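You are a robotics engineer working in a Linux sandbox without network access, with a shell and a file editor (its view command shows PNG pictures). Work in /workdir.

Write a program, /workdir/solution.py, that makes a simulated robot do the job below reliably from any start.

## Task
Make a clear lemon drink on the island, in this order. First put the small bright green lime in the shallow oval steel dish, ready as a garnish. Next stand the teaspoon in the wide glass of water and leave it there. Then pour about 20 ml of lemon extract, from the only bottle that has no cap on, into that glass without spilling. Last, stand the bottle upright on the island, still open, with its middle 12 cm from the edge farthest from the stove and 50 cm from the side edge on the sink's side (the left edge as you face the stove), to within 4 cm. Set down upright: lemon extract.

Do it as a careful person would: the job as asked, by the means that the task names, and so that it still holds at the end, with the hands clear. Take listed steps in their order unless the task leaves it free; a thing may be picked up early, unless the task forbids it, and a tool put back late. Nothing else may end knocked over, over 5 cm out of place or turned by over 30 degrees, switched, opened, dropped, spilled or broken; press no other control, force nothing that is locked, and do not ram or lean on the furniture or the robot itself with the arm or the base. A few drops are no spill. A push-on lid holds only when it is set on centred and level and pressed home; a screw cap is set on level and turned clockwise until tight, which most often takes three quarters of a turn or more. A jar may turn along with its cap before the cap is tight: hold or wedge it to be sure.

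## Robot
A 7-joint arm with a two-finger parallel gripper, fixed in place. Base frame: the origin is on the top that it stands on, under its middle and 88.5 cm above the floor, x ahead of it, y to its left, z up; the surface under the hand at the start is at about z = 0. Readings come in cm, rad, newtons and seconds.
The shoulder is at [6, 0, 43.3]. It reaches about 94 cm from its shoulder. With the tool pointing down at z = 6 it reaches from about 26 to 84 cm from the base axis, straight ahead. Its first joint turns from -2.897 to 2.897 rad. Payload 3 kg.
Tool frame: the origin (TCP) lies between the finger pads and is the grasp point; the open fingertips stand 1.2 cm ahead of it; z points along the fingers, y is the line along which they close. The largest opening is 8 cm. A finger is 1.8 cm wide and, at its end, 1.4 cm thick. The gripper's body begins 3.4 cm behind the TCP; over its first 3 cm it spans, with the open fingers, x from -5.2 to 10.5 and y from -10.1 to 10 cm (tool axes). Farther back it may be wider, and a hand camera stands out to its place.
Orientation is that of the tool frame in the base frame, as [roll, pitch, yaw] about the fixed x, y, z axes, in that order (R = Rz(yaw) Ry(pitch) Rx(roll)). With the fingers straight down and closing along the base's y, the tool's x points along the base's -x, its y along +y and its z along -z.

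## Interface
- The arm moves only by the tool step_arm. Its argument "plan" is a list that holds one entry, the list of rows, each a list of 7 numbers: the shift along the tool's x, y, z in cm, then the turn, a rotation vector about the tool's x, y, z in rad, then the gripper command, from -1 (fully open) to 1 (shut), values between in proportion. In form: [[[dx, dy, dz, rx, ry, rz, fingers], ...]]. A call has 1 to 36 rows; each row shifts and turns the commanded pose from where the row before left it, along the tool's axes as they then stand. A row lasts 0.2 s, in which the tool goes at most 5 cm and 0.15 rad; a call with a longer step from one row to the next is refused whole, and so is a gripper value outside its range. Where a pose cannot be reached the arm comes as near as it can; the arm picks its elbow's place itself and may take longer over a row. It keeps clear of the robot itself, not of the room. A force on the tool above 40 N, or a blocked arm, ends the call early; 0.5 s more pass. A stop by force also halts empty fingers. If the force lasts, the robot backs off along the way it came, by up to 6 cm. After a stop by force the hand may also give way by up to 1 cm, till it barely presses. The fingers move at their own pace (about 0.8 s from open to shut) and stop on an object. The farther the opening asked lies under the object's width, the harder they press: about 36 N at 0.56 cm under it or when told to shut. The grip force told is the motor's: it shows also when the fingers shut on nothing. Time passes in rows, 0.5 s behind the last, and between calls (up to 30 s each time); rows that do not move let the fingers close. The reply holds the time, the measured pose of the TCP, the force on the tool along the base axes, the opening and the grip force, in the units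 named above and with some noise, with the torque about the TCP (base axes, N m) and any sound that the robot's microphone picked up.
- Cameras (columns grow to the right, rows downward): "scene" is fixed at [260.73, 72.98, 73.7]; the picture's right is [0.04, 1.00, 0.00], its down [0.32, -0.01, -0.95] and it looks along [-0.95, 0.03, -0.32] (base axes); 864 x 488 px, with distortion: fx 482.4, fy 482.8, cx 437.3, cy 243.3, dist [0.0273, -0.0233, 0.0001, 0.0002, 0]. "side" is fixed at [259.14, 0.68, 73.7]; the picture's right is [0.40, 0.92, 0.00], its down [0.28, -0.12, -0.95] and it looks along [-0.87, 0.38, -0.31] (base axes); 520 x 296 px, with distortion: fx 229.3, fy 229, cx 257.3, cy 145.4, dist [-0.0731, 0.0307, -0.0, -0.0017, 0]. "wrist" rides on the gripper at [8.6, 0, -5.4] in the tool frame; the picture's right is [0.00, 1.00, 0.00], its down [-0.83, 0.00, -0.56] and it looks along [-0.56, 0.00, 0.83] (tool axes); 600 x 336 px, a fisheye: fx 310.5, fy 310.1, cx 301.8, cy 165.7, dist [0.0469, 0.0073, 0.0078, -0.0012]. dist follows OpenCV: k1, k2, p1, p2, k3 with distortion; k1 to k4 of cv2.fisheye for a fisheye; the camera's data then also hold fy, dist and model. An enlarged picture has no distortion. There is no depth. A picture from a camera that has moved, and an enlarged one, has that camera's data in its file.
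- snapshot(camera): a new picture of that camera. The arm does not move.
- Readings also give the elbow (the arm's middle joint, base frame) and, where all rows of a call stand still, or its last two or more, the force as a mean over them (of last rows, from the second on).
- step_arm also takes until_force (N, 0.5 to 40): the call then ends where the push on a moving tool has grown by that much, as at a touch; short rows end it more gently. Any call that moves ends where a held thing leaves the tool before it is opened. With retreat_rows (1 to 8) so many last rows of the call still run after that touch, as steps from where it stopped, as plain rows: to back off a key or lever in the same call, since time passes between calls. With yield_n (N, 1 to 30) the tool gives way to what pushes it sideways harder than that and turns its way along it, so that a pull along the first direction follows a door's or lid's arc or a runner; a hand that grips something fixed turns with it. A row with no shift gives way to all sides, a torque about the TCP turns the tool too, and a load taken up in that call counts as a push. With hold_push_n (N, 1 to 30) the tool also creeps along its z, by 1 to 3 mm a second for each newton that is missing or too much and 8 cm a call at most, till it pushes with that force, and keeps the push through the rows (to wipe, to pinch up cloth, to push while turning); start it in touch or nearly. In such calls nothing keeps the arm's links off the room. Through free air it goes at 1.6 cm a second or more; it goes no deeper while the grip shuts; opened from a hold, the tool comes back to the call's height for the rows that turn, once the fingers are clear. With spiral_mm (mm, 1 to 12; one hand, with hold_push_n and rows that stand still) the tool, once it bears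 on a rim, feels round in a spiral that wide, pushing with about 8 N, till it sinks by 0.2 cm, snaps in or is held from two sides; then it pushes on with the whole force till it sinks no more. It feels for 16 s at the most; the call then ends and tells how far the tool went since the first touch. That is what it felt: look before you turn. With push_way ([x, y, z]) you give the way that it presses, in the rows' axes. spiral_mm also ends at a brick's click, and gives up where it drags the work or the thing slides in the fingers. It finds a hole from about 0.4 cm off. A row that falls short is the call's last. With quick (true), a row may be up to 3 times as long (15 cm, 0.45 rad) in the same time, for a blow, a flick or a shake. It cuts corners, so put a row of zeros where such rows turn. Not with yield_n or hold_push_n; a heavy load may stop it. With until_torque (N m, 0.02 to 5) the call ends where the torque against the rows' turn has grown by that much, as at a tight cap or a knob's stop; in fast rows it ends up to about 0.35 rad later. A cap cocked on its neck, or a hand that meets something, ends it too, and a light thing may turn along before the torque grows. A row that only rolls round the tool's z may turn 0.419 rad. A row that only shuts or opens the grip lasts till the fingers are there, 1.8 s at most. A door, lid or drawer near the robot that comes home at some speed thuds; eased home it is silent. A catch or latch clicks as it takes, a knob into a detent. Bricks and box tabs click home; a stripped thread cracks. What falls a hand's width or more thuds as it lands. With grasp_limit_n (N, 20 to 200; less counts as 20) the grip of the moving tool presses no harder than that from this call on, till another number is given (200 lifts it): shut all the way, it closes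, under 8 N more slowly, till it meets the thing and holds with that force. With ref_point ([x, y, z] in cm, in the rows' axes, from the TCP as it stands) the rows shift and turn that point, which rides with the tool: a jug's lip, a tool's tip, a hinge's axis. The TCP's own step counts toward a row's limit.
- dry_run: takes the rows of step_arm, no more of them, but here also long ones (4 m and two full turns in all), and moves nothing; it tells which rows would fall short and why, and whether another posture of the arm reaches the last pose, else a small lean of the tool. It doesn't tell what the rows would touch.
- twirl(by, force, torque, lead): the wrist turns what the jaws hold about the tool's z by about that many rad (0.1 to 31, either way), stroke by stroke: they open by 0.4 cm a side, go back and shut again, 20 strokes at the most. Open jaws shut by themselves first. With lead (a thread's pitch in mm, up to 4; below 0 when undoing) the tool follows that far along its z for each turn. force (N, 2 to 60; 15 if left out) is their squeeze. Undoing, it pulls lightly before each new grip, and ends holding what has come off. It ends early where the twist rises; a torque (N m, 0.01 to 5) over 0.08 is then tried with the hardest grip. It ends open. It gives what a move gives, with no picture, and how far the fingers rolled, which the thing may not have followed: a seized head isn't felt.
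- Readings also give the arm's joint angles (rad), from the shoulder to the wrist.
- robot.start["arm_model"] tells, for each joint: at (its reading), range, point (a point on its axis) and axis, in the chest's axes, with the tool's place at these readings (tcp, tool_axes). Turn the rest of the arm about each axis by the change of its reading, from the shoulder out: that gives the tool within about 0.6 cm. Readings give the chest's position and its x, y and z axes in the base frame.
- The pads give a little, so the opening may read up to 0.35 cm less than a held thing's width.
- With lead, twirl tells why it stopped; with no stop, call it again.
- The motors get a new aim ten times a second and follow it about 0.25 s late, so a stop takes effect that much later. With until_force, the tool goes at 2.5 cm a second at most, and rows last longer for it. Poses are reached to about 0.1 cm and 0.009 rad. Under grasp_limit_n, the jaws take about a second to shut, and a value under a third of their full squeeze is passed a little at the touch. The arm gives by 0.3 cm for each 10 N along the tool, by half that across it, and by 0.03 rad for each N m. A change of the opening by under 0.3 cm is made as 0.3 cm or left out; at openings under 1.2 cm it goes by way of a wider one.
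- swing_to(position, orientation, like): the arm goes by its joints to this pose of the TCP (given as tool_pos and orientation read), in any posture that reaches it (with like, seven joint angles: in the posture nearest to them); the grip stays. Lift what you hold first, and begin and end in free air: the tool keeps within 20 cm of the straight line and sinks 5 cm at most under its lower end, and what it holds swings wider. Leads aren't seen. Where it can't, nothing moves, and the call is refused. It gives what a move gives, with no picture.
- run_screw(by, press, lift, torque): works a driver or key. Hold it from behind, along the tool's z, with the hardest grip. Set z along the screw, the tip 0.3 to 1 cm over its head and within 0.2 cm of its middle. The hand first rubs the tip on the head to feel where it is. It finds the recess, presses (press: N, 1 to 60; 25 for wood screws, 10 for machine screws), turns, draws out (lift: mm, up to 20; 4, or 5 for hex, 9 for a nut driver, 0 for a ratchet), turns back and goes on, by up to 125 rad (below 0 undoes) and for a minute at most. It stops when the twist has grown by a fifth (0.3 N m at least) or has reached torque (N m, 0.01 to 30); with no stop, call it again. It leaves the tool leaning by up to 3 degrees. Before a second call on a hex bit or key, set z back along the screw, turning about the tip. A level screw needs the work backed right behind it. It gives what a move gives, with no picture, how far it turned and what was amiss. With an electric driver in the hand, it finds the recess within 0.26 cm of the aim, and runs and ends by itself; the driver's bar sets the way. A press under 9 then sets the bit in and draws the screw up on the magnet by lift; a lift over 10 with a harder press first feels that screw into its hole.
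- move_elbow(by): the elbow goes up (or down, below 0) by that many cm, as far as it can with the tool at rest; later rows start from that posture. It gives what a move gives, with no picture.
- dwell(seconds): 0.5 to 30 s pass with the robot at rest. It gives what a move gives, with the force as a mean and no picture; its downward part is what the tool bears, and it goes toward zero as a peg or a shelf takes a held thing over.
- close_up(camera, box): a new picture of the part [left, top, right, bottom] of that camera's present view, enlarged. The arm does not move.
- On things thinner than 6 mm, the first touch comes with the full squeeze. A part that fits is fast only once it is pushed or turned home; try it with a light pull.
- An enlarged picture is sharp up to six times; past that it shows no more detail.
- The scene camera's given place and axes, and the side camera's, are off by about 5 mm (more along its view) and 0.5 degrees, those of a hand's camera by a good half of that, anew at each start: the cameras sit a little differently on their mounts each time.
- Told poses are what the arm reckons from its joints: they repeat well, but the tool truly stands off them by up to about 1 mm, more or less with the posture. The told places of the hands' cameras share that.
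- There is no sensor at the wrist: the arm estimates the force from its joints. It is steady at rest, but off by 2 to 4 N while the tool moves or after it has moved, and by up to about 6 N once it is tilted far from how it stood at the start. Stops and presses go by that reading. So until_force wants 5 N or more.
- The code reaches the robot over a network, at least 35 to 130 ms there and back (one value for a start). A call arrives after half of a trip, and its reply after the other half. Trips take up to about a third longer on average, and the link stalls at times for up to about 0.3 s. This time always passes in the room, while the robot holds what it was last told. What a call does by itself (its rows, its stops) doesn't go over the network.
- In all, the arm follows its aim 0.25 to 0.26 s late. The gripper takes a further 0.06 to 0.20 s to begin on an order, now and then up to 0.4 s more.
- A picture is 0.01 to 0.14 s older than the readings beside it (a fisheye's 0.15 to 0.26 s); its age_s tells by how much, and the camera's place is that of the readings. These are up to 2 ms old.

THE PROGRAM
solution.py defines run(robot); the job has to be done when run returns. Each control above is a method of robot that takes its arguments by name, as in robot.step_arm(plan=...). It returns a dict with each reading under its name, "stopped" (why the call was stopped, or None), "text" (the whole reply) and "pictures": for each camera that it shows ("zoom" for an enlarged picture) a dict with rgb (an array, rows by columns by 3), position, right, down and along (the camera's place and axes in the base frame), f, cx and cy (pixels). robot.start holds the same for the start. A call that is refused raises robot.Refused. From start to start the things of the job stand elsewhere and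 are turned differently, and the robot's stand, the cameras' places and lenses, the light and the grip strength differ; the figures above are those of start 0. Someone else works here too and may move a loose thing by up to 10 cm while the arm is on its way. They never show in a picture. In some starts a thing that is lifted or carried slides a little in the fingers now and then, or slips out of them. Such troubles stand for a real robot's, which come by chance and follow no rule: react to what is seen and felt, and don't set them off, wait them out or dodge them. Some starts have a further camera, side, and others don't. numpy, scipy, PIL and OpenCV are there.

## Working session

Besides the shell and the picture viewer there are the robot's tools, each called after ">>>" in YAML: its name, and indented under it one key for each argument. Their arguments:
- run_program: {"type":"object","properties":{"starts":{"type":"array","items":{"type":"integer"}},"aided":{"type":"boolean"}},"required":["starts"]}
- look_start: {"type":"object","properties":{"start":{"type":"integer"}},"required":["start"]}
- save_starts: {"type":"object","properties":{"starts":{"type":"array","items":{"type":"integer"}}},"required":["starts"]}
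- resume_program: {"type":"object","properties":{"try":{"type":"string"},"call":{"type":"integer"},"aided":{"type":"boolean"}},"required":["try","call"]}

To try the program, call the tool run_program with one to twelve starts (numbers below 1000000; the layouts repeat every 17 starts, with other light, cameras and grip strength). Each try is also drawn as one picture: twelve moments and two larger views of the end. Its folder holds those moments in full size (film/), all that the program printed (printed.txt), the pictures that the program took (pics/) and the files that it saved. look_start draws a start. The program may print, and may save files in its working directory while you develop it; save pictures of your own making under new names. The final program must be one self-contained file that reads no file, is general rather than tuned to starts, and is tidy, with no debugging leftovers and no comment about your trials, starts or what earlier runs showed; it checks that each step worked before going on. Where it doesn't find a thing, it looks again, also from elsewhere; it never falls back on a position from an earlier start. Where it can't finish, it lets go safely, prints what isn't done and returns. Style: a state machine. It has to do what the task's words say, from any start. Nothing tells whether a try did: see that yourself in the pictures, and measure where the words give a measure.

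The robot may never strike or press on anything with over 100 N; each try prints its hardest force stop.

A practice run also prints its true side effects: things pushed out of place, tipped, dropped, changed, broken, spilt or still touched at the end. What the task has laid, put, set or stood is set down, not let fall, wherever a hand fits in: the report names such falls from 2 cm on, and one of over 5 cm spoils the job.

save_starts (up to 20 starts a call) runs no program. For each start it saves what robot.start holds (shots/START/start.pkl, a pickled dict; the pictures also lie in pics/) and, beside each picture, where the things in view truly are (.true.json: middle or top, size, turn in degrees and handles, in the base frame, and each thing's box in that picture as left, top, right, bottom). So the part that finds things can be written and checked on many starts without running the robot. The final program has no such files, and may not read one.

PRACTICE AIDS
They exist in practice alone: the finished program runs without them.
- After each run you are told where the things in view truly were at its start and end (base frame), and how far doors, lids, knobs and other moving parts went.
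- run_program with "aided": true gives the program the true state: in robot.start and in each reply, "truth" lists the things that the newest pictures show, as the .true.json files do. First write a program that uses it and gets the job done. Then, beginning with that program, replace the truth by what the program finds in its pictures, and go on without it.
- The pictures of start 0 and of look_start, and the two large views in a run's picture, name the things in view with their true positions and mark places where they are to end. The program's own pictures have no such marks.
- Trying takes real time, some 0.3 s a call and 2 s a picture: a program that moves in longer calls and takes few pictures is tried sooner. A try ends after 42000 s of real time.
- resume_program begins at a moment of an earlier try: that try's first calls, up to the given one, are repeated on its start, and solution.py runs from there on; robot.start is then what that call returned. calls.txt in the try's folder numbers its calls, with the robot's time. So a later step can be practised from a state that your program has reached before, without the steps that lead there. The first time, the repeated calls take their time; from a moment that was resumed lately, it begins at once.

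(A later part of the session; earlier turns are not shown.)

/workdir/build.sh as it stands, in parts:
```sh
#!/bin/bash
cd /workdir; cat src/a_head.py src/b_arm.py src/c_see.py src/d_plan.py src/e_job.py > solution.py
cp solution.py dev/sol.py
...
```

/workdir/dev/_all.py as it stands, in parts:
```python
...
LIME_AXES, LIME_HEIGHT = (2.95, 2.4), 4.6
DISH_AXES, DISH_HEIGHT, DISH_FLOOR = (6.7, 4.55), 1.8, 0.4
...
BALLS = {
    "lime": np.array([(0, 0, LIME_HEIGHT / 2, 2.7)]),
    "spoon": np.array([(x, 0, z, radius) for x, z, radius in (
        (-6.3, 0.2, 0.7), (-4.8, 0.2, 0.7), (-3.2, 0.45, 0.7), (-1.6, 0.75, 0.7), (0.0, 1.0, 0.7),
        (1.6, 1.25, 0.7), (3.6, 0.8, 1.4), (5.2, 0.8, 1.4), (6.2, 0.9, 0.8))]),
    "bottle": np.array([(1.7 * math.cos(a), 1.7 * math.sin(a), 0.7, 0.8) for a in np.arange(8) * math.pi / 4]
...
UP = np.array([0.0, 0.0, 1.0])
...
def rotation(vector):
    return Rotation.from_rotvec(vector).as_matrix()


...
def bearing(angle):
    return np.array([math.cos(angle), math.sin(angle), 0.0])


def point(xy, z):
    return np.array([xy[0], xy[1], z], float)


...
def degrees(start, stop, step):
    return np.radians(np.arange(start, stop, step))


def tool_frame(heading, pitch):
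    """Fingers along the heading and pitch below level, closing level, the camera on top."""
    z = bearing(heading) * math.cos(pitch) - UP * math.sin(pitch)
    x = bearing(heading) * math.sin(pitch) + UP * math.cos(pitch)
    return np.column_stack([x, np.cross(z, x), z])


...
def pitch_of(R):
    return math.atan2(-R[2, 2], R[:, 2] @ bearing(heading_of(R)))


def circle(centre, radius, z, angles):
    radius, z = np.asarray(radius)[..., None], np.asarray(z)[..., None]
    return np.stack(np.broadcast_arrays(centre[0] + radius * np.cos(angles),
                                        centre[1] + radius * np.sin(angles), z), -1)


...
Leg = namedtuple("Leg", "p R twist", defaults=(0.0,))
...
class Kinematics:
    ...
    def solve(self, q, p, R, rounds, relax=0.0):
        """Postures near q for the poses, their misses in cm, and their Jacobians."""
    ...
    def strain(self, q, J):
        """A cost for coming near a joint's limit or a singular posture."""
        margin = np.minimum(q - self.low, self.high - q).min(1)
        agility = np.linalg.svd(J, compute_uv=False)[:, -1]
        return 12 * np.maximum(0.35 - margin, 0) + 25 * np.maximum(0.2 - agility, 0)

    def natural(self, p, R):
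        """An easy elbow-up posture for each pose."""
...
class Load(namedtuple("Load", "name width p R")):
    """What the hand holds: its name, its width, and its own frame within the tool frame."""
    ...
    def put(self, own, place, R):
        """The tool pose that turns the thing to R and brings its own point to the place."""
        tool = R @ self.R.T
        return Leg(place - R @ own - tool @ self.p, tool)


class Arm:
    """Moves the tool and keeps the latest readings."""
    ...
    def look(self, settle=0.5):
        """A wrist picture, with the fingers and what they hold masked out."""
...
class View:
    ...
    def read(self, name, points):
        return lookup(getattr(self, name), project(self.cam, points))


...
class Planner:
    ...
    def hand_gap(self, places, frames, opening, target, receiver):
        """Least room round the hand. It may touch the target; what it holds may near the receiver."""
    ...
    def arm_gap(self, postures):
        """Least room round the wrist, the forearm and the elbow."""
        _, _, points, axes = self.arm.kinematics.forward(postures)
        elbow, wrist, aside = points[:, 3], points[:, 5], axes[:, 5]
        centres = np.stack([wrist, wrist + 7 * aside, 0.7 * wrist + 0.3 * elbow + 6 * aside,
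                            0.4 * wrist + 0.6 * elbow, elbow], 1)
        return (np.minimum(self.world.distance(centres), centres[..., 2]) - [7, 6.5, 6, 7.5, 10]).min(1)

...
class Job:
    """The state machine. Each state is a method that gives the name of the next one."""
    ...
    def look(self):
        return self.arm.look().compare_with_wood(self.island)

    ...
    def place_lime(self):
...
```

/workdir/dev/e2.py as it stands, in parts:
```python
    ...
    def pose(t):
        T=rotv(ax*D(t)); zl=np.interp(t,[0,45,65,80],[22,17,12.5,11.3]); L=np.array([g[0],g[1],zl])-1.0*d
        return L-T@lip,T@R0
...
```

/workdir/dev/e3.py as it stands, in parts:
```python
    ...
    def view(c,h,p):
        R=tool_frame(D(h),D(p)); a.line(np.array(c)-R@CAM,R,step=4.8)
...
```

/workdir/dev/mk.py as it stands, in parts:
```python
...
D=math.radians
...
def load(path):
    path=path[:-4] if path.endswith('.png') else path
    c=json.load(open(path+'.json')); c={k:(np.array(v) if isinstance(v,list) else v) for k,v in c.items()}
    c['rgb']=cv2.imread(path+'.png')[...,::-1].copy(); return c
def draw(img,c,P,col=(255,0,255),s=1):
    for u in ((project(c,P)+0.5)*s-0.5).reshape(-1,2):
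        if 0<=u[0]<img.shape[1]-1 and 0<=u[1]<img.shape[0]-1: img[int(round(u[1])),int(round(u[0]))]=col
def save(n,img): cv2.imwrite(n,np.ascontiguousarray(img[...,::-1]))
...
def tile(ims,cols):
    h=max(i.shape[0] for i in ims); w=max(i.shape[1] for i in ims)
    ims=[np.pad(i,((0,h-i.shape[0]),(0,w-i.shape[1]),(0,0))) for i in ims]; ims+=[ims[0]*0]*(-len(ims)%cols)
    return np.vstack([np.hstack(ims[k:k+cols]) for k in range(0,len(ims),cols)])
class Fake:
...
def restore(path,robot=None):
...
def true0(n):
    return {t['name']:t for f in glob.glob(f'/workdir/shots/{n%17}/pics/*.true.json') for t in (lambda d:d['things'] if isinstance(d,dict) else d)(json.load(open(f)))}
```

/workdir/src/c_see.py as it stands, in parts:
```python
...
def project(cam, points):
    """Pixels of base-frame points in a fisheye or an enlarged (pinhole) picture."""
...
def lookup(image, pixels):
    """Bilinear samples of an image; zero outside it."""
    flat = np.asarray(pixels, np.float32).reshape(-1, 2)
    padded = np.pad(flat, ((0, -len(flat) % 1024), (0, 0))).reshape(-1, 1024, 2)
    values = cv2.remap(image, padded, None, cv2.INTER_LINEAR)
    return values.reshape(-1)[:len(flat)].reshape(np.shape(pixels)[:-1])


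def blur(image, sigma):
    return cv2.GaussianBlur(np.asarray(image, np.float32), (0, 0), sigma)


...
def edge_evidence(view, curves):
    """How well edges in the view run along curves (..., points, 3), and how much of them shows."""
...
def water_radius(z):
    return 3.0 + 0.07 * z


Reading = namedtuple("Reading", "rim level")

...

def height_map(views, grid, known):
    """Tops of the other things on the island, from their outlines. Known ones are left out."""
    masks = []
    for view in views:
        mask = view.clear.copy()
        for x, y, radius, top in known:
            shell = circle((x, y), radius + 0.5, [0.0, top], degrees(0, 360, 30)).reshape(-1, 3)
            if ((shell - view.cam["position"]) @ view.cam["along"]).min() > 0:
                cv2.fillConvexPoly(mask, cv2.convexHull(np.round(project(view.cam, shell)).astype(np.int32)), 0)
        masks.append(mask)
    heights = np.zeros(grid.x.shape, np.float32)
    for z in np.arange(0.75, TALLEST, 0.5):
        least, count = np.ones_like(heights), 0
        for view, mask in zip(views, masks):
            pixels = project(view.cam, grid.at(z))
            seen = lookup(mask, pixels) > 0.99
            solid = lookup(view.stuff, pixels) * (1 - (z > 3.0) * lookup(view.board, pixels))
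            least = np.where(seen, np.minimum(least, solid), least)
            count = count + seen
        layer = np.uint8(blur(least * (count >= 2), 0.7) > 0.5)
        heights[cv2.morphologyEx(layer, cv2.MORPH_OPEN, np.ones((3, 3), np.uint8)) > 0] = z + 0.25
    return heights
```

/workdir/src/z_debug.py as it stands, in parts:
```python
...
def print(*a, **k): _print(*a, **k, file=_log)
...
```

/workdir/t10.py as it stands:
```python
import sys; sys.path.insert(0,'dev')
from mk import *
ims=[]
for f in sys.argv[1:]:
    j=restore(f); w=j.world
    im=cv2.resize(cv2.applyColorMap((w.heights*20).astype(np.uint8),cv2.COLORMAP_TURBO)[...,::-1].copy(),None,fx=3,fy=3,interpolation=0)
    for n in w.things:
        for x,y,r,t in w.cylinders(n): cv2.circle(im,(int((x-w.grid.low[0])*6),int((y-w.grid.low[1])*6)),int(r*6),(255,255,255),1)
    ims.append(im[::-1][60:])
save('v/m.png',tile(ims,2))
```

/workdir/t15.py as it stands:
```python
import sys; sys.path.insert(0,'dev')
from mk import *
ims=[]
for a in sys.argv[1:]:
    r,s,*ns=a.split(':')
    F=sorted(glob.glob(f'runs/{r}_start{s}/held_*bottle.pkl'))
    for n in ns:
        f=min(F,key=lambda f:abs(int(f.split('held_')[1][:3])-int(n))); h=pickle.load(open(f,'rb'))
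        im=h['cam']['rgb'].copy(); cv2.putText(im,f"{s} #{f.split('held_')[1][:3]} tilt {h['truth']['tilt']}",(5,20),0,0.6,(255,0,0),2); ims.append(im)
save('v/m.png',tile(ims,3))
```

View /workdir/v/m.png

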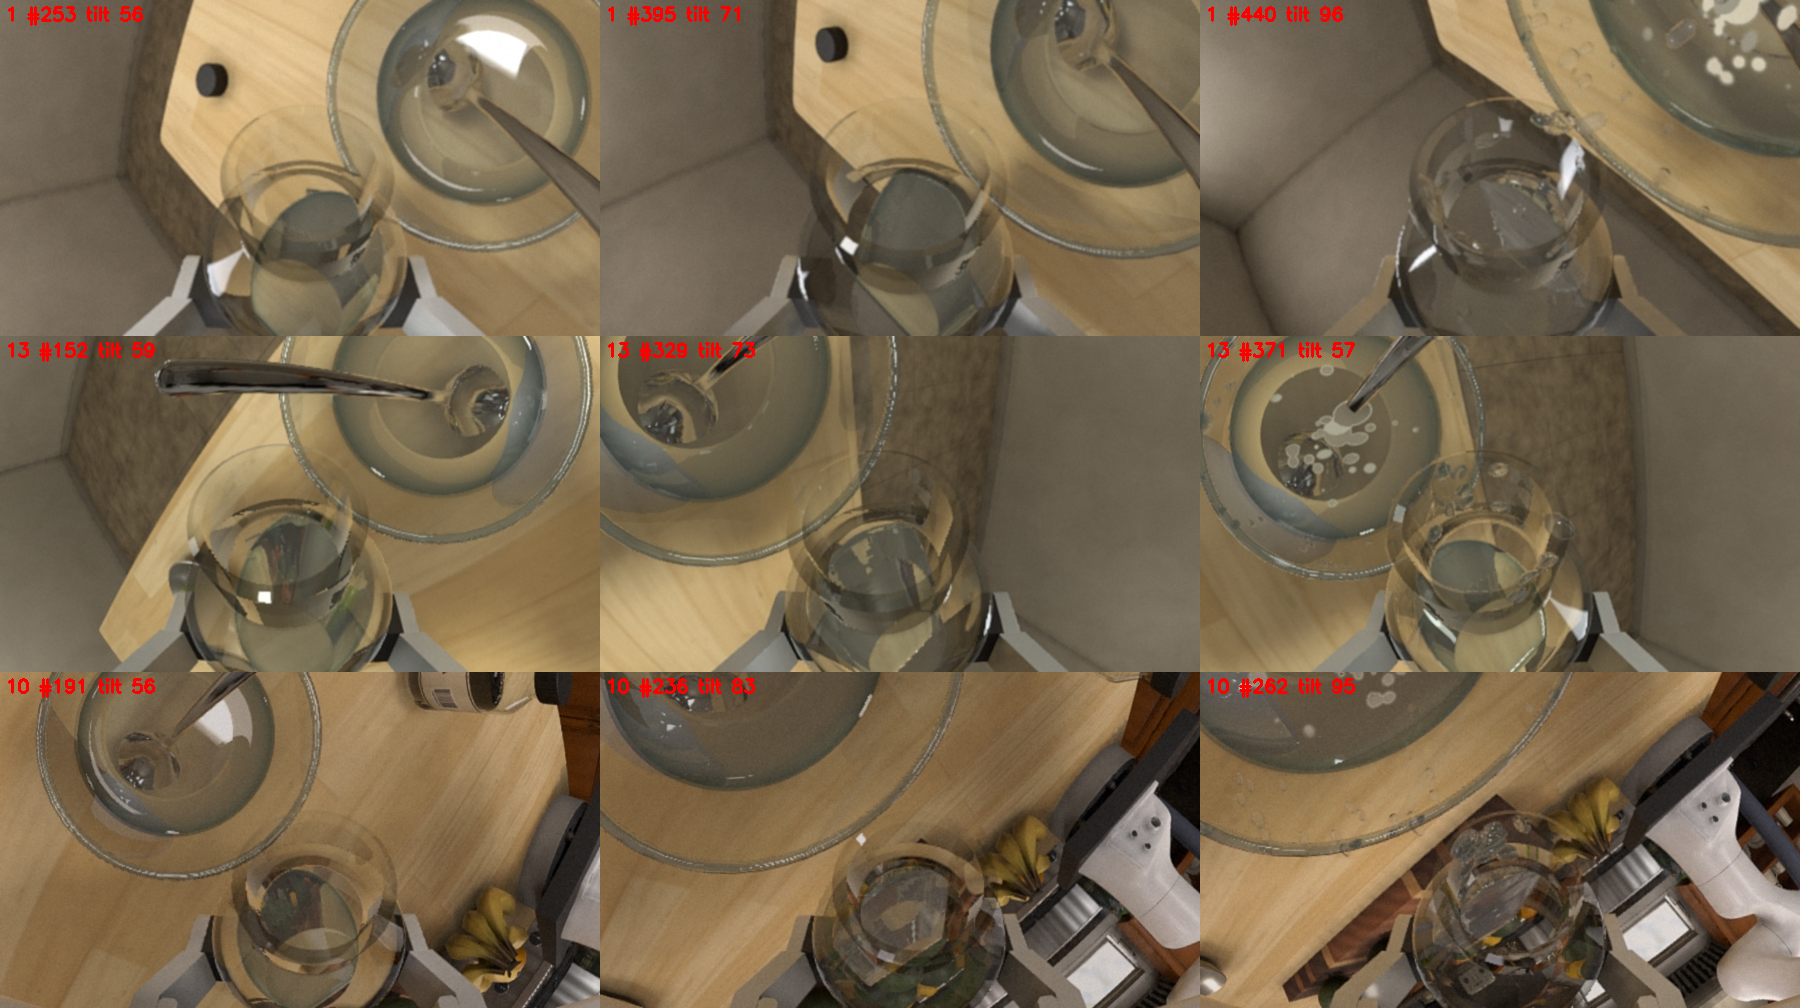

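```bash
cd /workdir
python3 t15.py 010:1:605:686:693:700 010:0:133:226; grep -n -B3 -A3 "40 N" runs/010_start13/log.txt | cut -c1-200; sed -n 83,86p runs/010_start13/calls.txt | cut -c1-400
```

```text
27-   plan of 6 cpu 0.0: cost 1.73 gap 2.2 head -31 pitch 76 z 8 twist 0 legs 3 detail [76.]
28-   sight #79 spoon [ 79.04 -32.2 ] a328 s0.88 err [0.24 0.3 ] 0 shift 0.75
29-   sight #82 spoon [ 78.8  -31.96] a329 s0.76 err [-0.    0.54] 1 shift 0.44
30:      [call 84 step_arm stopped: stopped in row 4: the force on the tool passed its limit at 40 N (the readings are from af at [76.28, -30.39, 1.41] F [-0.2, -0.2, 3.0]]
31-   feel short 0.43 at [ 76.28 -30.39   1.41]
32-      [held #90 t=113.2 spoon off (own axes) [ 0.25 -0.08  0.04] tilt 3 vs 0 open 0.68]
33-   gripped 0.68 [2.5 0.  2.2]
83 107.0 s step_arm
84 108.5 s step_arm
85 109.3 s step_arm
86 110.6 s step_arm
```

View /workdir/v/m.png

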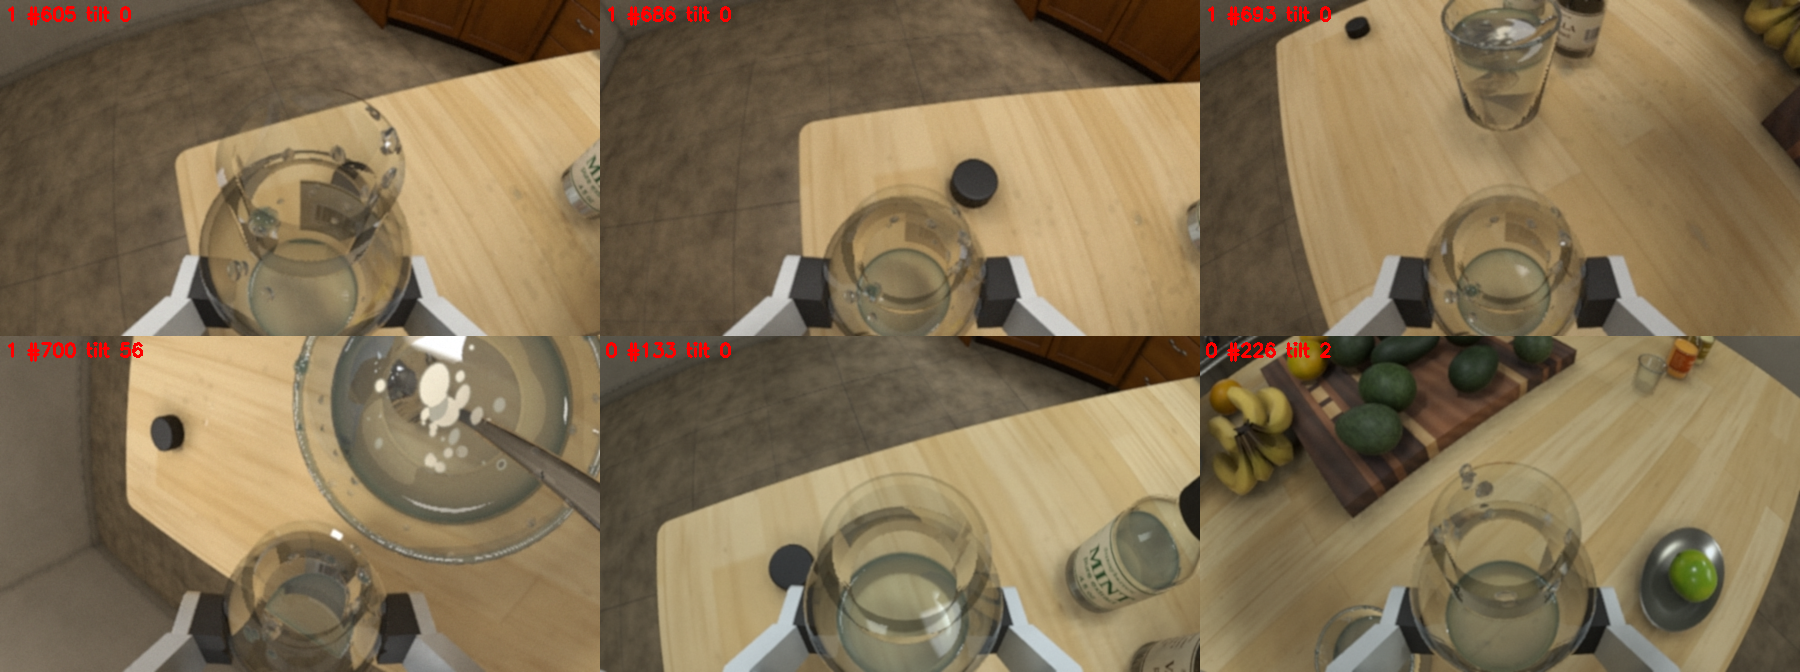

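```bash
cd /workdir && python3 t10.py runs/010_start4/state_051*.pkl runs/010_start12/state_*pick_spoon.pkl 2>&1 | tail -1; python3 t10.py $(ls runs/010_start4/state_*place_lime.pkl | head -1) $(ls runs/010_start12/state_*pick_spoon.pkl | head -1) $(ls runs/010_start10/state_*pick_lime.pkl | head -2); cp v/m.png v/h.png
cat > t16.py <<'E'
import sys; sys.path.insert(0,'dev')
from mk import *
ims=[]
for f in sorted(glob.glob('runs/010_start[01]/held_*spoon.pkl'))[:8]+sorted(glob.glob('runs/010_start13/held_*spoon.pkl'))[:4]:
    h=pickle.load(open(f,'rb')); im=h['cam']['rgb'].copy(); L=Load(*h['load']); p,R=h['pose']
    draw(im,h['cam'],np.concatenate([p+(L.p+circle((4.8,0),[1.4],1.3,degrees(0,360,5))[0]@L.R.T)@R.T]))
    cv2.putText(im,f[9:-10].replace('start','').replace('held',''),(150,20),0,0.6,(255,0,0),2); ims.append(im[:,150:450])
save('v/m.png',tile(ims,6))
E
python3 t16.py
```

```text
(no output)
```

View /workdir/v/h.png

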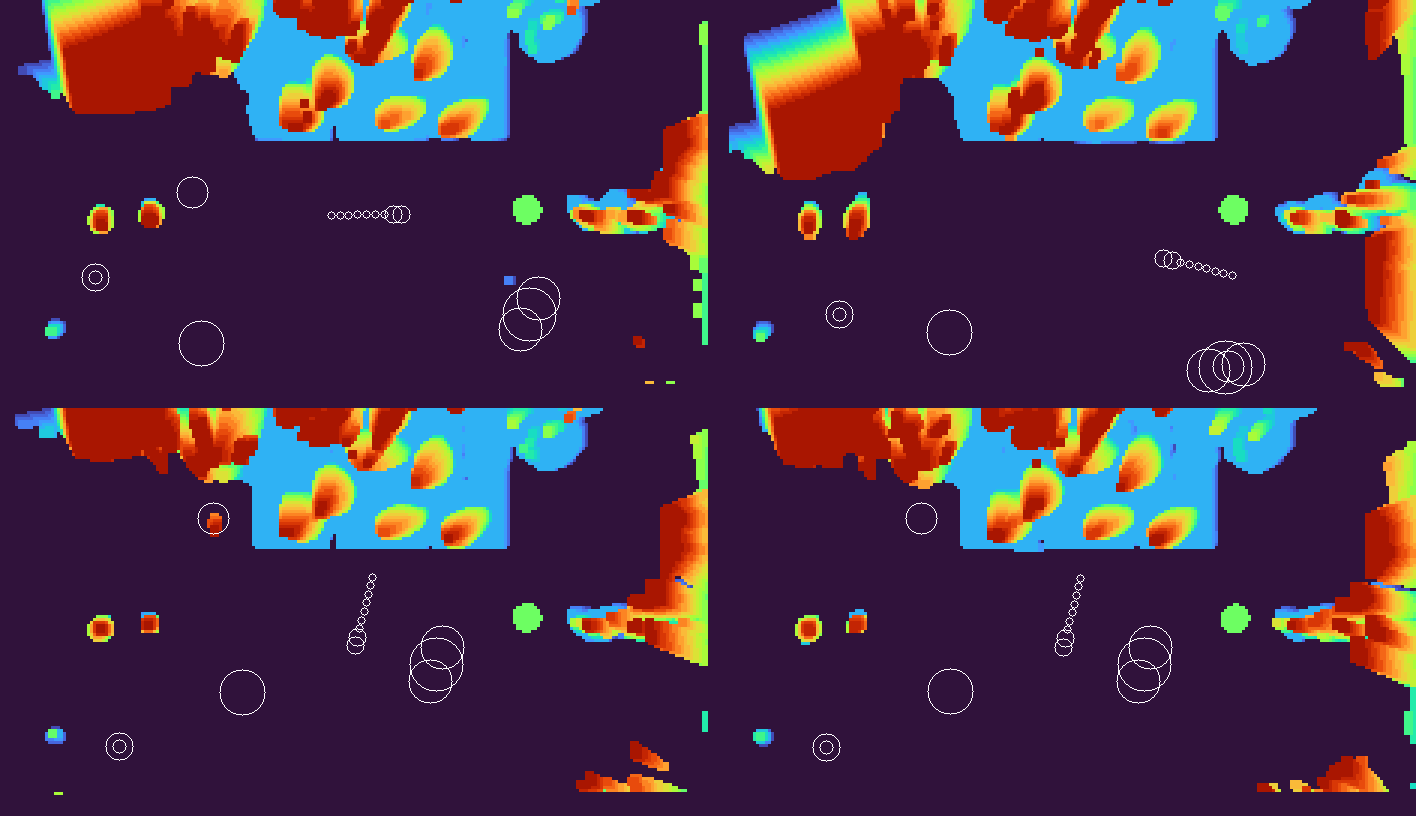

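View /workdir/v/m.png

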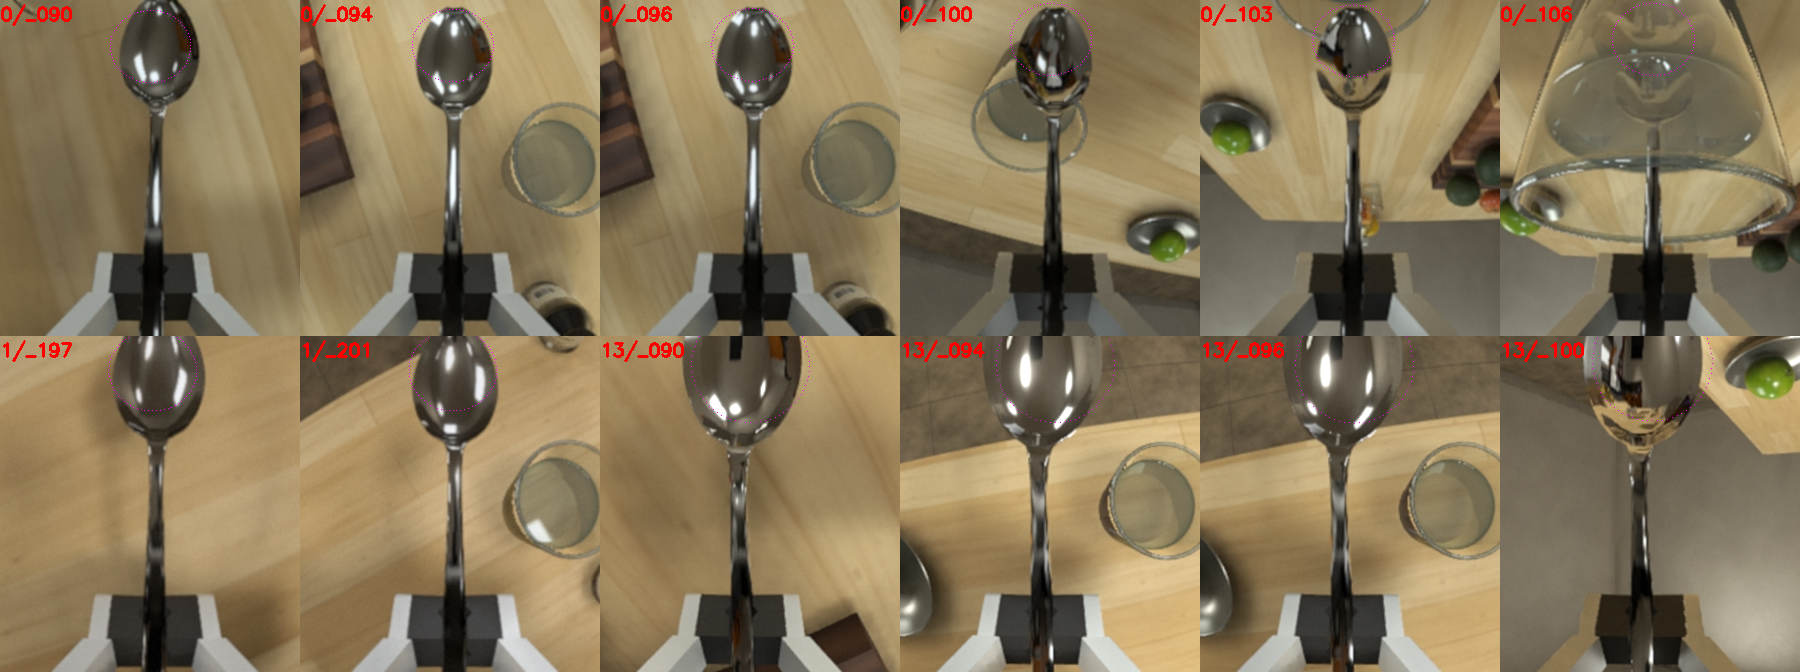

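```bash
cd /workdir
cat > t13.py <<'E'
import sys; sys.path.insert(0,'dev')
from mk import *
f=sorted(glob.glob('runs/010_start4/state_*place_lime.pkl'))[1]
j=restore(f); dish,load=j.world.things['dish'],j.arm.load; K=j.arm.kinematics
print(j.arm.pose.p, math.degrees(pitch_of(j.arm.pose.R)), math.degrees(pitch_of(load.R.T)))
for heading in (-60,-45,-30,-15):
  for lean in (-12,-24,-36,-48):
    end = load.put(BALLS["lime"][0, :3], point(dish.xy, LIME_HEIGHT / 2 + DISH_FLOOR), rotation(D(heading) * UP) @ rotation([0, math.radians(lean), 0]))
    q=K.natural(end.p[None],end.R[None]); q,miss,J=K.solve(q,end.p[None],end.R[None],5)
    print(heading,round(math.degrees(pitch_of(end.R))),'miss %.2f strain %.1f arm %.1f hand %.1f'%(miss[0],K.strain(q,J)[0],j.planner.arm_gap(q)[0],j.planner.hand_gap(end.p[None],end.R[None],6.5,'lime','dish')),q[0])
E
python3 t13.py
```

```text
[ 66.29 -55.14  15.02] 49.606471736272944 44.6789841120719
-60 33 miss 21.97 strain 5.7 arm 10.1 hand -0.7 [-0.66  1.73 -0.44  0.1  -0.69  0.34 -1.81]
-60 21 miss 20.26 strain 6.1 arm 9.9 hand -1.7 [-0.74  1.73  0.49  0.14 -2.33  0.4  -1.19]
-60 9 miss 22.02 strain 5.7 arm 9.1 hand -2.6 [-0.63  1.73 -0.12  0.1  -2.05  0.5  -0.84]
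-60 -3 miss 2.15 strain 4.8 arm 0.1 hand -4.1 [-0.64  1.65  0.13  0.74 -2.69  0.98 -0.43]
-45 33 miss 15.95 strain 8.1 arm 9.9 hand -0.3 [-0.69  1.73 -0.42  0.31 -0.46 -0.01 -2.21]
-45 21 miss 2.82 strain 8.1 arm 8.9 hand -1.6 [-0.71  1.73  0.14  0.34 -2.75  0.18 -0.49]
-45 9 miss 5.09 strain 8.1 arm 8.4 hand -1.6 [-0.64  1.73 -0.05  0.36 -2.79  0.43 -0.25]
-45 -3 miss 24.53 strain 5.3 arm 10.2 hand -4.1 [-0.66  1.73 -0.44  0.1  -2.41  0.53 -0.26]
-30 33 miss 86.79 strain 5.0 arm 10.2 hand 0.7 [ 0.11  1.73  1.14  0.1  -0.24  0.79 -3.65]
-30 21 miss 7.16 strain 5.2 arm 10.6 hand 0.1 [-0.36  1.56 -0.62  0.81  2.86  0.43  0.69]
-30 9 miss 3.64 strain 8.4 arm 8.0 hand -1.3 [-0.68  1.73  0.09  0.39  2.76  0.44  0.23]
-30 -3 miss 24.84 strain 5.4 arm 9.8 hand -4.1 [-0.65  1.73  0.49  0.1   2.34  0.53  0.28]
-15 33 miss 18.05 strain 6.6 arm 9.3 hand 0.9 [-0.66  1.73  0.28  0.16  0.91  0.31  1.75]
-15 21 miss 1.12 strain 7.0 arm 8.6 hand 0.4 [-0.53  1.68 -0.39  0.57  2.44  0.53  0.93]
-15 9 miss 16.90 strain 6.4 arm 10.2 hand -1.3 [-0.3   1.73 -1.13  0.69 -2.86  0.81  0.98]
-15 -3 miss 26.15 strain 5.4 arm 9.4 hand -4.1 [-0.71  1.73  0.3   0.1   2.1   0.7   0.64]
```

```bash
cd /workdir && cat > t13.py <<'E'
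import sys; sys.path.insert(0,'dev')
from mk import *
j=Job(Fake(4)); K=j.arm.kinematics
print(K.low,K.high,K.shoulder)
rng=np.random.default_rng(0)
def best(p,R):
    az=math.atan2(p[1],p[0]-6); n=60
    S=np.column_stack([np.full(n,az),rng.uniform(.6,1.5,n),rng.normal(0,.1,n),rng.uniform(.6,1.6,n),rng.uniform(-2.8,2.8,n),rng.uniform(0,2,n),rng.uniform(-3,1.5,n)])
    q,m,J=K.solve(S,np.tile(p,(n,1)),np.tile(R,(n,1,1)),60); c=K.strain(q,J)+100*(m>0.2); k=c.argmin()
    q2=K.natural(p[None],R[None]); _,m2,J2=K.solve(q2,p[None],R[None],3)
    return (f"{c[k]:4.1f}" if c[k]<99 else '  - ')+('/%3.1f'%K.strain(q2,J2)[0] if m2[0]<.3 else '/ - ')
for r in (74,80,86,89):
  for rel in (0,45,90,180):
    az=D(-38); p=point(K.shoulder+r*bearing(az),3.3)
    print(r,f"{rel:3d}",' '.join(best(p,tool_frame(az+D(rel),D(pt))) for pt in (35,45,55,65,75,85,95,105,115)))
E
python3 t13.py
```

```text
[-2.86 -1.73 -2.86  0.1  -2.86 -0.58 -3.65] [2.86 1.73 2.86 3.04 2.86 3.12 2.08] [ 5.99  0.   43.29]
74   0   - / -   0.2/0.5  0.0/0.0  0.0/0.0  0.0/0.0  0.0/0.0  0.0/0.0   - / -    - / - 
74  45  0.0/0.0  0.0/0.0  0.0/0.0  0.0/0.0  0.0/0.5  1.6/2.9  2.8/4.1   - / -    - / - 
74  90   - /7.5  2.6/2.5  0.1/0.2  0.0/0.0  0.0/0.0  0.0/0.0  0.0/0.0  0.0/0.0  0.1/0.3
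74 180   - / -    - / -    - / -    - / -    - / -   0.0/0.0  0.0/0.0  0.0/0.0  0.0/0.0
80   0  2.7/2.8  0.3/0.3  0.0/0.0  0.0/0.0  0.0/0.0   - / -    - / -    - / -    - / - 
80  45  0.0/0.0  0.0/0.0  0.0/0.0  0.4/0.5  4.5/5.0   - / -    - / -    - / -    - / - 
80  90   - / -    - / -    - / -    - / -    - / -    - / -    - / -    - / -    - / - 
80 180   - / -    - / -    - / -    - / -    - / -    - / -    - / -   0.0/0.0  0.0/0.0
86   0   - / -    - / -    - / -    - / -    - / -    - / -    - / -    - / -    - / - 
86  45   - / -    - / -    - / -    - / -    - / -    - / -    - / -    - / -    - / - 
86  90   - / -    - / -    - / -    - / -    - / -    - / -    - / -    - / -    - / - 
86 180   - / -    - / -    - / -    - / -    - / -    - / -    - / -    - / -    - / - 
89   0   - / -    - / -    - / -    - / -    - / -    - / -    - / -    - / -    - / - 
89  45   - / -    - / -    - / -    - / -    - / -    - / -    - / -    - / -    - / - 
89  90   - / -    - / -    - / -    - / -    - / -    - / -    - / -    - / -    - / - 
89 180   - / -    - / -    - / -    - / -    - / -    - / -    - / -    - / -    - / - 
```

```bash
cd /workdir && python3 - <<'E'
s=open('t13.py').read().split('for r in')[0]
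s+='''
P=(30,35,40,45,50,55,60,65,70)
print('      ',P)
for z in (3.3,4.5):
 for r in (82,83,84,85,86):
  for rel in (0,20):
    az=D(-38); p=point(K.shoulder+r*bearing(az),z)
    print(z,r,f"{rel:3d}",' '.join(best(p,tool_frame(az+D(rel),D(pt))) for pt in P))
'''
open('t13.py','w').write(s)
E
python3 t13.py; grep -A8 "== place_lime" runs/010_start1/log.txt runs/010_start12/log.txt | grep -E "plan of|feel" | cut -c1-160
```

```text
[-2.86 -1.73 -2.86  0.1  -2.86 -0.58 -3.65] [2.86 1.73 2.86 3.04 2.86 3.12 2.08] [ 5.99  0.   43.29]
       (30, 35, 40, 45, 50, 55, 60, 65, 70)
3.3 82   0  3.5/3.5  2.3/2.4  1.6/1.9  1.1/1.2  0.7/0.8  0.5/0.5  0.4/0.4  0.5/0.5  1.7/1.8
3.3 82  20  0.8/1.8  1.4/2.1  1.5/2.0  1.4/1.6  1.1/1.1  1.9/1.9  1.5/1.6  1.9/1.8  3.2/3.1
3.3 83   0  5.6/5.9  3.1/4.1  2.1/3.2  3.0/2.1  1.2/1.3  1.0/1.1  1.0/1.1  2.2/2.3  5.0/4.9
3.3 83  20  2.2/3.0  2.6/3.2  2.7/2.9  2.3/2.5  2.2/2.3  2.3/2.6  2.7/2.7  4.0/3.8  7.6/7.2
3.3 84   0   - / -   5.9/6.6  3.7/4.8  2.8/3.5  2.2/2.6  2.4/2.6  3.3/3.4  5.9/5.9   - / - 
3.3 84  20  4.2/4.8  4.6/4.7  3.7/4.3  3.6/3.9  4.2/4.4  4.3/4.3  5.5/5.2  8.5/8.3   - / - 
3.3 85   0   - / -    - / -   7.4/ -   5.6/5.9  5.1/5.3  5.8/5.8  8.7/8.4   - / -    - / - 
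3.3 85  20  8.6/ -   7.5/7.8  6.1/7.0  6.3/6.5  7.2/7.1   - /8.6   - / -    - / -    - / - 
3.3 86   0   - / -    - / -    - / -    - / -    - / -    - / -    - / -    - / -    - / - 
3.3 86  20   - / -    - / -    - / -    - / -    - / -    - / -    - / -    - / -    - / - 
4.5 82   0  2.8/2.8  1.8/1.9  1.1/1.2  0.6/0.6  0.2/0.3  0.0/0.0  0.0/0.0  0.1/0.0  0.6/0.7
4.5 82  20  0.2/1.1  0.5/1.5  0.7/1.4  0.7/1.0  0.4/0.4  1.3/1.5  1.5/1.1  1.2/1.1  2.1/2.1
4.5 83   0  3.6/3.9  2.2/2.8  1.5/2.1  1.0/1.2  0.7/0.8  0.5/0.6  0.5/0.5  1.0/1.0  3.1/3.2
4.5 83  20  1.1/2.2  1.7/2.3  1.8/2.1  1.6/1.7  1.5/1.7  2.1/1.9  1.7/1.7  2.6/2.7  5.0/4.8
4.5 84   0  6.3/6.7  4.0/4.6  2.8/3.5  1.6/2.3  1.3/1.4  1.1/1.3  1.8/2.0  3.9/3.7   - /6.7
4.5 84  20  3.0/3.5  3.2/3.5  3.2/3.2  2.6/2.7  3.1/3.5  3.3/3.1  3.8/3.7  5.7/5.7   - / - 
4.5 85   0   - / -   7.1/7.6  4.5/5.4  3.9/4.0  3.1/3.4  3.6/3.7  5.2/5.2   - / -    - / - 
4.5 85  20  5.3/5.7  5.2/5.5  4.4/5.0  4.5/4.6  5.8/5.2  5.7/5.6  8.7/8.3   - / -    - / - 
4.5 86   0   - / -    - / -    - / -   7.9/7.9  7.7/7.6  8.3/8.0   - / -    - / -    - / - 
4.5 86  20   - / -    - / -    - / -    - / -    - / -    - / -    - / -    - / -    - / - 
runs/010_start1/log.txt-   plan of 1134 cpu 0.6: cost 3.97 gap 2.6 head -80 pitch 50 z 15 twist 115 legs 3 detail 280.0
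runs/010_start1/log.txt-   plan of 1320 cpu 5.1: cost 6.26 gap 1.8 head -60 pitch 51 z 7 twist 20 legs 3 detail 
runs/010_start1/log.txt-   feel short 1.16 at [ 71.17 -53.3    3.56]
runs/010_start1/log.txt-   plan of 124 cpu 0.3: cost 0.42 gap 6.5 head -60 pitch 62 z 24 twist 0 legs 3 detail 300.0
runs/010_start12/log.txt-   plan of 1116 cpu 0.6: cost 4.54 gap 3.9 head 20 pitch 50 z 15 twist -120 legs 3 detail 20.0
runs/010_start12/log.txt-   plan of 1320 cpu 3.4: cost 3.97 gap 1.7 head -15 pitch 48 z 7 twist -35 legs 3 detail 
runs/010_start12/log.txt-   feel short 0.93 at [ 71.96 -50.67   3.59]
runs/010_start12/log.txt-   plan of 132 cpu 0.4: cost 2.03 gap 6.5 head 20 pitch 62 z 24 twist 35 legs 3 detail 20.0
```

```bash
cd /workdir
python3 - <<'E'
s=open('src/c_see.py').read()
a=s.index('Reading = namedtuple'); b=s.index('def height_map')
s=s[:a]+'''def lattice(*axes):
    return np.stack(np.meshgrid(*axes), -1).reshape(-1, len(axes))


def find_water(view, xy):
    """From close above: the middle of the water's surface, by its dark edge. None if that is unclear."""
    mark = view.light + 2 * view.red + view.yellow
    angles = degrees(0, 360, 3)

    def edge(middles, width):
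        rings = [circle(middles.T[:2, :, None], water_radius(middles[:, 2]) + side, middles[:, 2], angles)
                 for side in (-width, width)]
        inner, outer = (lookup(smooth, project(view.cam, ring)) for ring in rings)
        seen = view.read("clear", rings[0]) * view.read("clear", rings[1]) > 0.99
        return (np.clip(outer - inner, -0.15, 0.3) * seen).sum(-1) / np.maximum(seen.sum(-1), 60)

    middle = point(xy, 6.6)
    for half, cell, width in ((1.5, 0.15, 0.15), (0.24, 0.04, 0.06), (0.06, 0.01, 0.05), (0.02, 0.004, 0.05)):
        smooth = blur(mark, 12 * width)
        middles = middle + lattice(*[np.arange(-half, half + cell / 2, cell)] * 3)
        scores = edge(middles, width)
        middle = middles[scores.argmax()]
    return middle, scores.max()


def find_shift(view, frame, ring):
    """How far a held thing's ring lies from its place in the thing's frame, and the score of that fit."""
    shift = np.zeros(3)
    for axes in ([np.arange(-2.4, 2.41, 0.12), np.arange(-0.5, 0.51, 0.1), np.arange(-4.4, 1.01, 0.2)],
                 [np.arange(-0.2, 0.21, 0.04)] * 3):
        shifts = shift + lattice(*axes)
        fit, shown = edge_evidence(view, frame.p + (ring + shifts[:, None]) @ frame.R.T)
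        scores = fit / np.maximum(shown, 0.5)
        shift = shifts[scores.argmax()]
    return shift, scores.max()


'''+s[b:]
open('src/c_see.py','w').write(s)
E
cat > t17.py <<'E'
import sys; sys.path.insert(0,'dev')
from mk import *
def hview(h,mask=True):
    class A: pass
    a=Arm.__new__(Arm); a.robot=A(); a.robot.snapshot=lambda camera:{'pictures':{'wrist':h['cam']}}
    a.opening=h['opening']; a.pose=Leg(*h['pose']); a.load=Load(*h['load']) if mask else None
    return a.look(0)
if __name__=='__main__':
  for d in sys.argv[1:]:
    s=int(d.split('start')[1]); G=np.array(true0(s)['tasting glass']['centre'][:2]); print(d)
    for f in sorted(glob.glob(d+'/held_*bottle.pkl')):
        h=pickle.load(open(f,'rb'))
        if not 54<h['truth']['tilt']<61: continue
        t=time.time(); m,sc=find_water(hview(h),G+[.4,-.4]); print('  ',f[-14:-11],h['truth']['tilt'],m[:2]-G,'%.3f %.2f'%(m[2],sc),'%.1fs'%(time.time()-t))
E
python3 t17.py runs/010_start{0,1,10,13}
```

```text
runs/010_start0
   148 56 [-0.14  0.  ] 6.492 0.28 0.5s
   150 56 [-0.1   0.02] 6.412 0.28 0.4s
   153 59 [-0.11  0.05] 6.432 0.28 0.4s
   155 59 [-0.1   0.07] 6.394 0.28 0.4s
   212 56 [-0.12  0.04] 6.954 0.28 0.4s
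   214 56 [-0.12  0.04] 6.950 0.28 0.4s
   216 56 [-0.12  0.04] 6.954 0.28 0.5s
runs/010_start1
   251 56 [0.32 0.45] 6.912 0.29 0.4s
   253 56 [0.28 0.36] 6.898 0.28 0.4s
   270 56 [0.27 0.36] 6.886 0.29 0.4s
   272 56 [0.31 0.43] 6.920 0.29 0.4s
   289 56 [0.28 0.36] 6.930 0.28 0.5s
   291 56 [0.22 0.46] 6.924 0.28 0.4s
   370 56 [0.32 0.46] 6.940 0.28 0.4s
   372 56 [0.32 0.46] 6.936 0.28 0.4s
   375 59 [0.27 0.38] 6.868 0.28 0.4s
   377 59 [0.28 0.41] 6.870 0.28 0.4s
   457 56 [0.31 0.41] 7.860 0.28 0.4s
   459 56 [0.3  0.41] 7.860 0.28 0.4s
   538 56 [0.29 0.37] 7.804 0.28 0.5s
   540 56 [0.29 0.35] 7.784 0.28 0.4s
   619 56 [0.28 0.38] 7.778 0.28 0.4s
   621 56 [0.29 0.38] 7.764 0.28 0.4s
   700 56 [0.24 0.41] 7.874 0.28 0.4s
   702 56 [0.24 0.4 ] 7.866 0.28 0.4s
   705 59 [0.24 0.54] 7.900 0.28 0.4s
   707 59 [0.25 0.53] 7.884 0.28 0.4s
   790 56 [0.24 0.41] 8.160 0.28 0.4s
   792 56 [0.24 0.4 ] 8.156 0.28 0.4s
   794 56 [0.23 0.41] 8.130 0.28 0.4s
runs/010_start10
   191 56 [-0.37  0.2 ] 6.322 0.30 0.4s
   193 56 [-0.38  0.2 ] 6.332 0.30 0.4s
   196 60 [-0.31  0.21] 6.288 0.30 0.5s
   198 60 [-0.32  0.21] 6.334 0.30 0.4s
   268 56 [-0.35  0.22] 6.904 0.30 0.4s
   270 56 [-0.35  0.22] 6.900 0.30 0.4s
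   272 56 [-0.36  0.22] 6.900 0.30 0.4s
runs/010_start13
   147 56 [ 0.15 -0.18] 6.956 0.27 0.4s
   149 56 [ 0.14 -0.19] 6.958 0.27 0.4s
   152 59 [ 0.16 -0.21] 6.918 0.26 0.4s
   154 59 [ 0.16 -0.22] 6.936 0.26 0.4s
   181 56 [ 0.17 -0.23] 6.938 0.27 0.4s
   183 56 [ 0.17 -0.21] 6.942 0.27 0.4s
   186 59 [ 0.17 -0.25] 6.964 0.26 0.4s
   188 59 [ 0.17 -0.25] 6.946 0.26 0.4s
   210 56 [ 0.17 -0.24] 6.952 0.27 0.4s
   212 56 [ 0.18 -0.2 ] 6.906 0.27 0.4s
   215 59 [ 0.17 -0.2 ] 6.930 0.26 0.4s
   217 59 [ 0.17 -0.21] 6.934 0.26 0.5s
   299 56 [0.17 0.39] 6.498 0.26 0.4s
   301 56 [0.17 0.38] 6.506 0.26 0.5s
   304 59 [0.17 0.39] 6.572 0.26 0.4s
   306 59 [0.17 0.39] 6.566 0.26 0.4s
   371 57 [0.13 0.37] 6.936 0.25 0.5s
   373 57 [0.14 0.38] 6.960 0.24 0.4s
   375 57 [0.12 0.39] 6.924 0.25 0.4s
```

```bash
cd /workdir && cat > t18.py <<'E'
from t17 import *
rows=[]
for s,ns in ((0,(150,216)),(1,(372,459)),(10,(193,272)),(13,(149,301,375))):
  for n in ns:
    h=pickle.load(open(f'runs/010_start{s}/held_{n:03d}_bottle.pkl','rb')); G=np.array(true0(s)['tasting glass']['centre'][:2]); v=hview(h)
    m,sc=find_water(v,G); ang=degrees(0,360,0.5)
    def strip(rad,z):
        P=project(v.cam,circle(m,rad,z,ang)); im=np.stack([lookup(h['cam']['rgb'][...,k].astype(np.float32),P) for k in range(3)],-1)
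        im*=(0.5+0.5*lookup(v.clear,P))[...,None]; im[len(rad)//2,::6]=(255,0,0); return im.astype(np.uint8)
    rows.append(np.hstack([strip(water_radius(m[2])+np.arange(-.5,.5,.0125),m[2]),strip(3.76+np.arange(-.5,.5,.0125),9.1)]))
save('v/m.png',np.vstack(rows))
E
python3 t18.py
```

```text
(no output)
```

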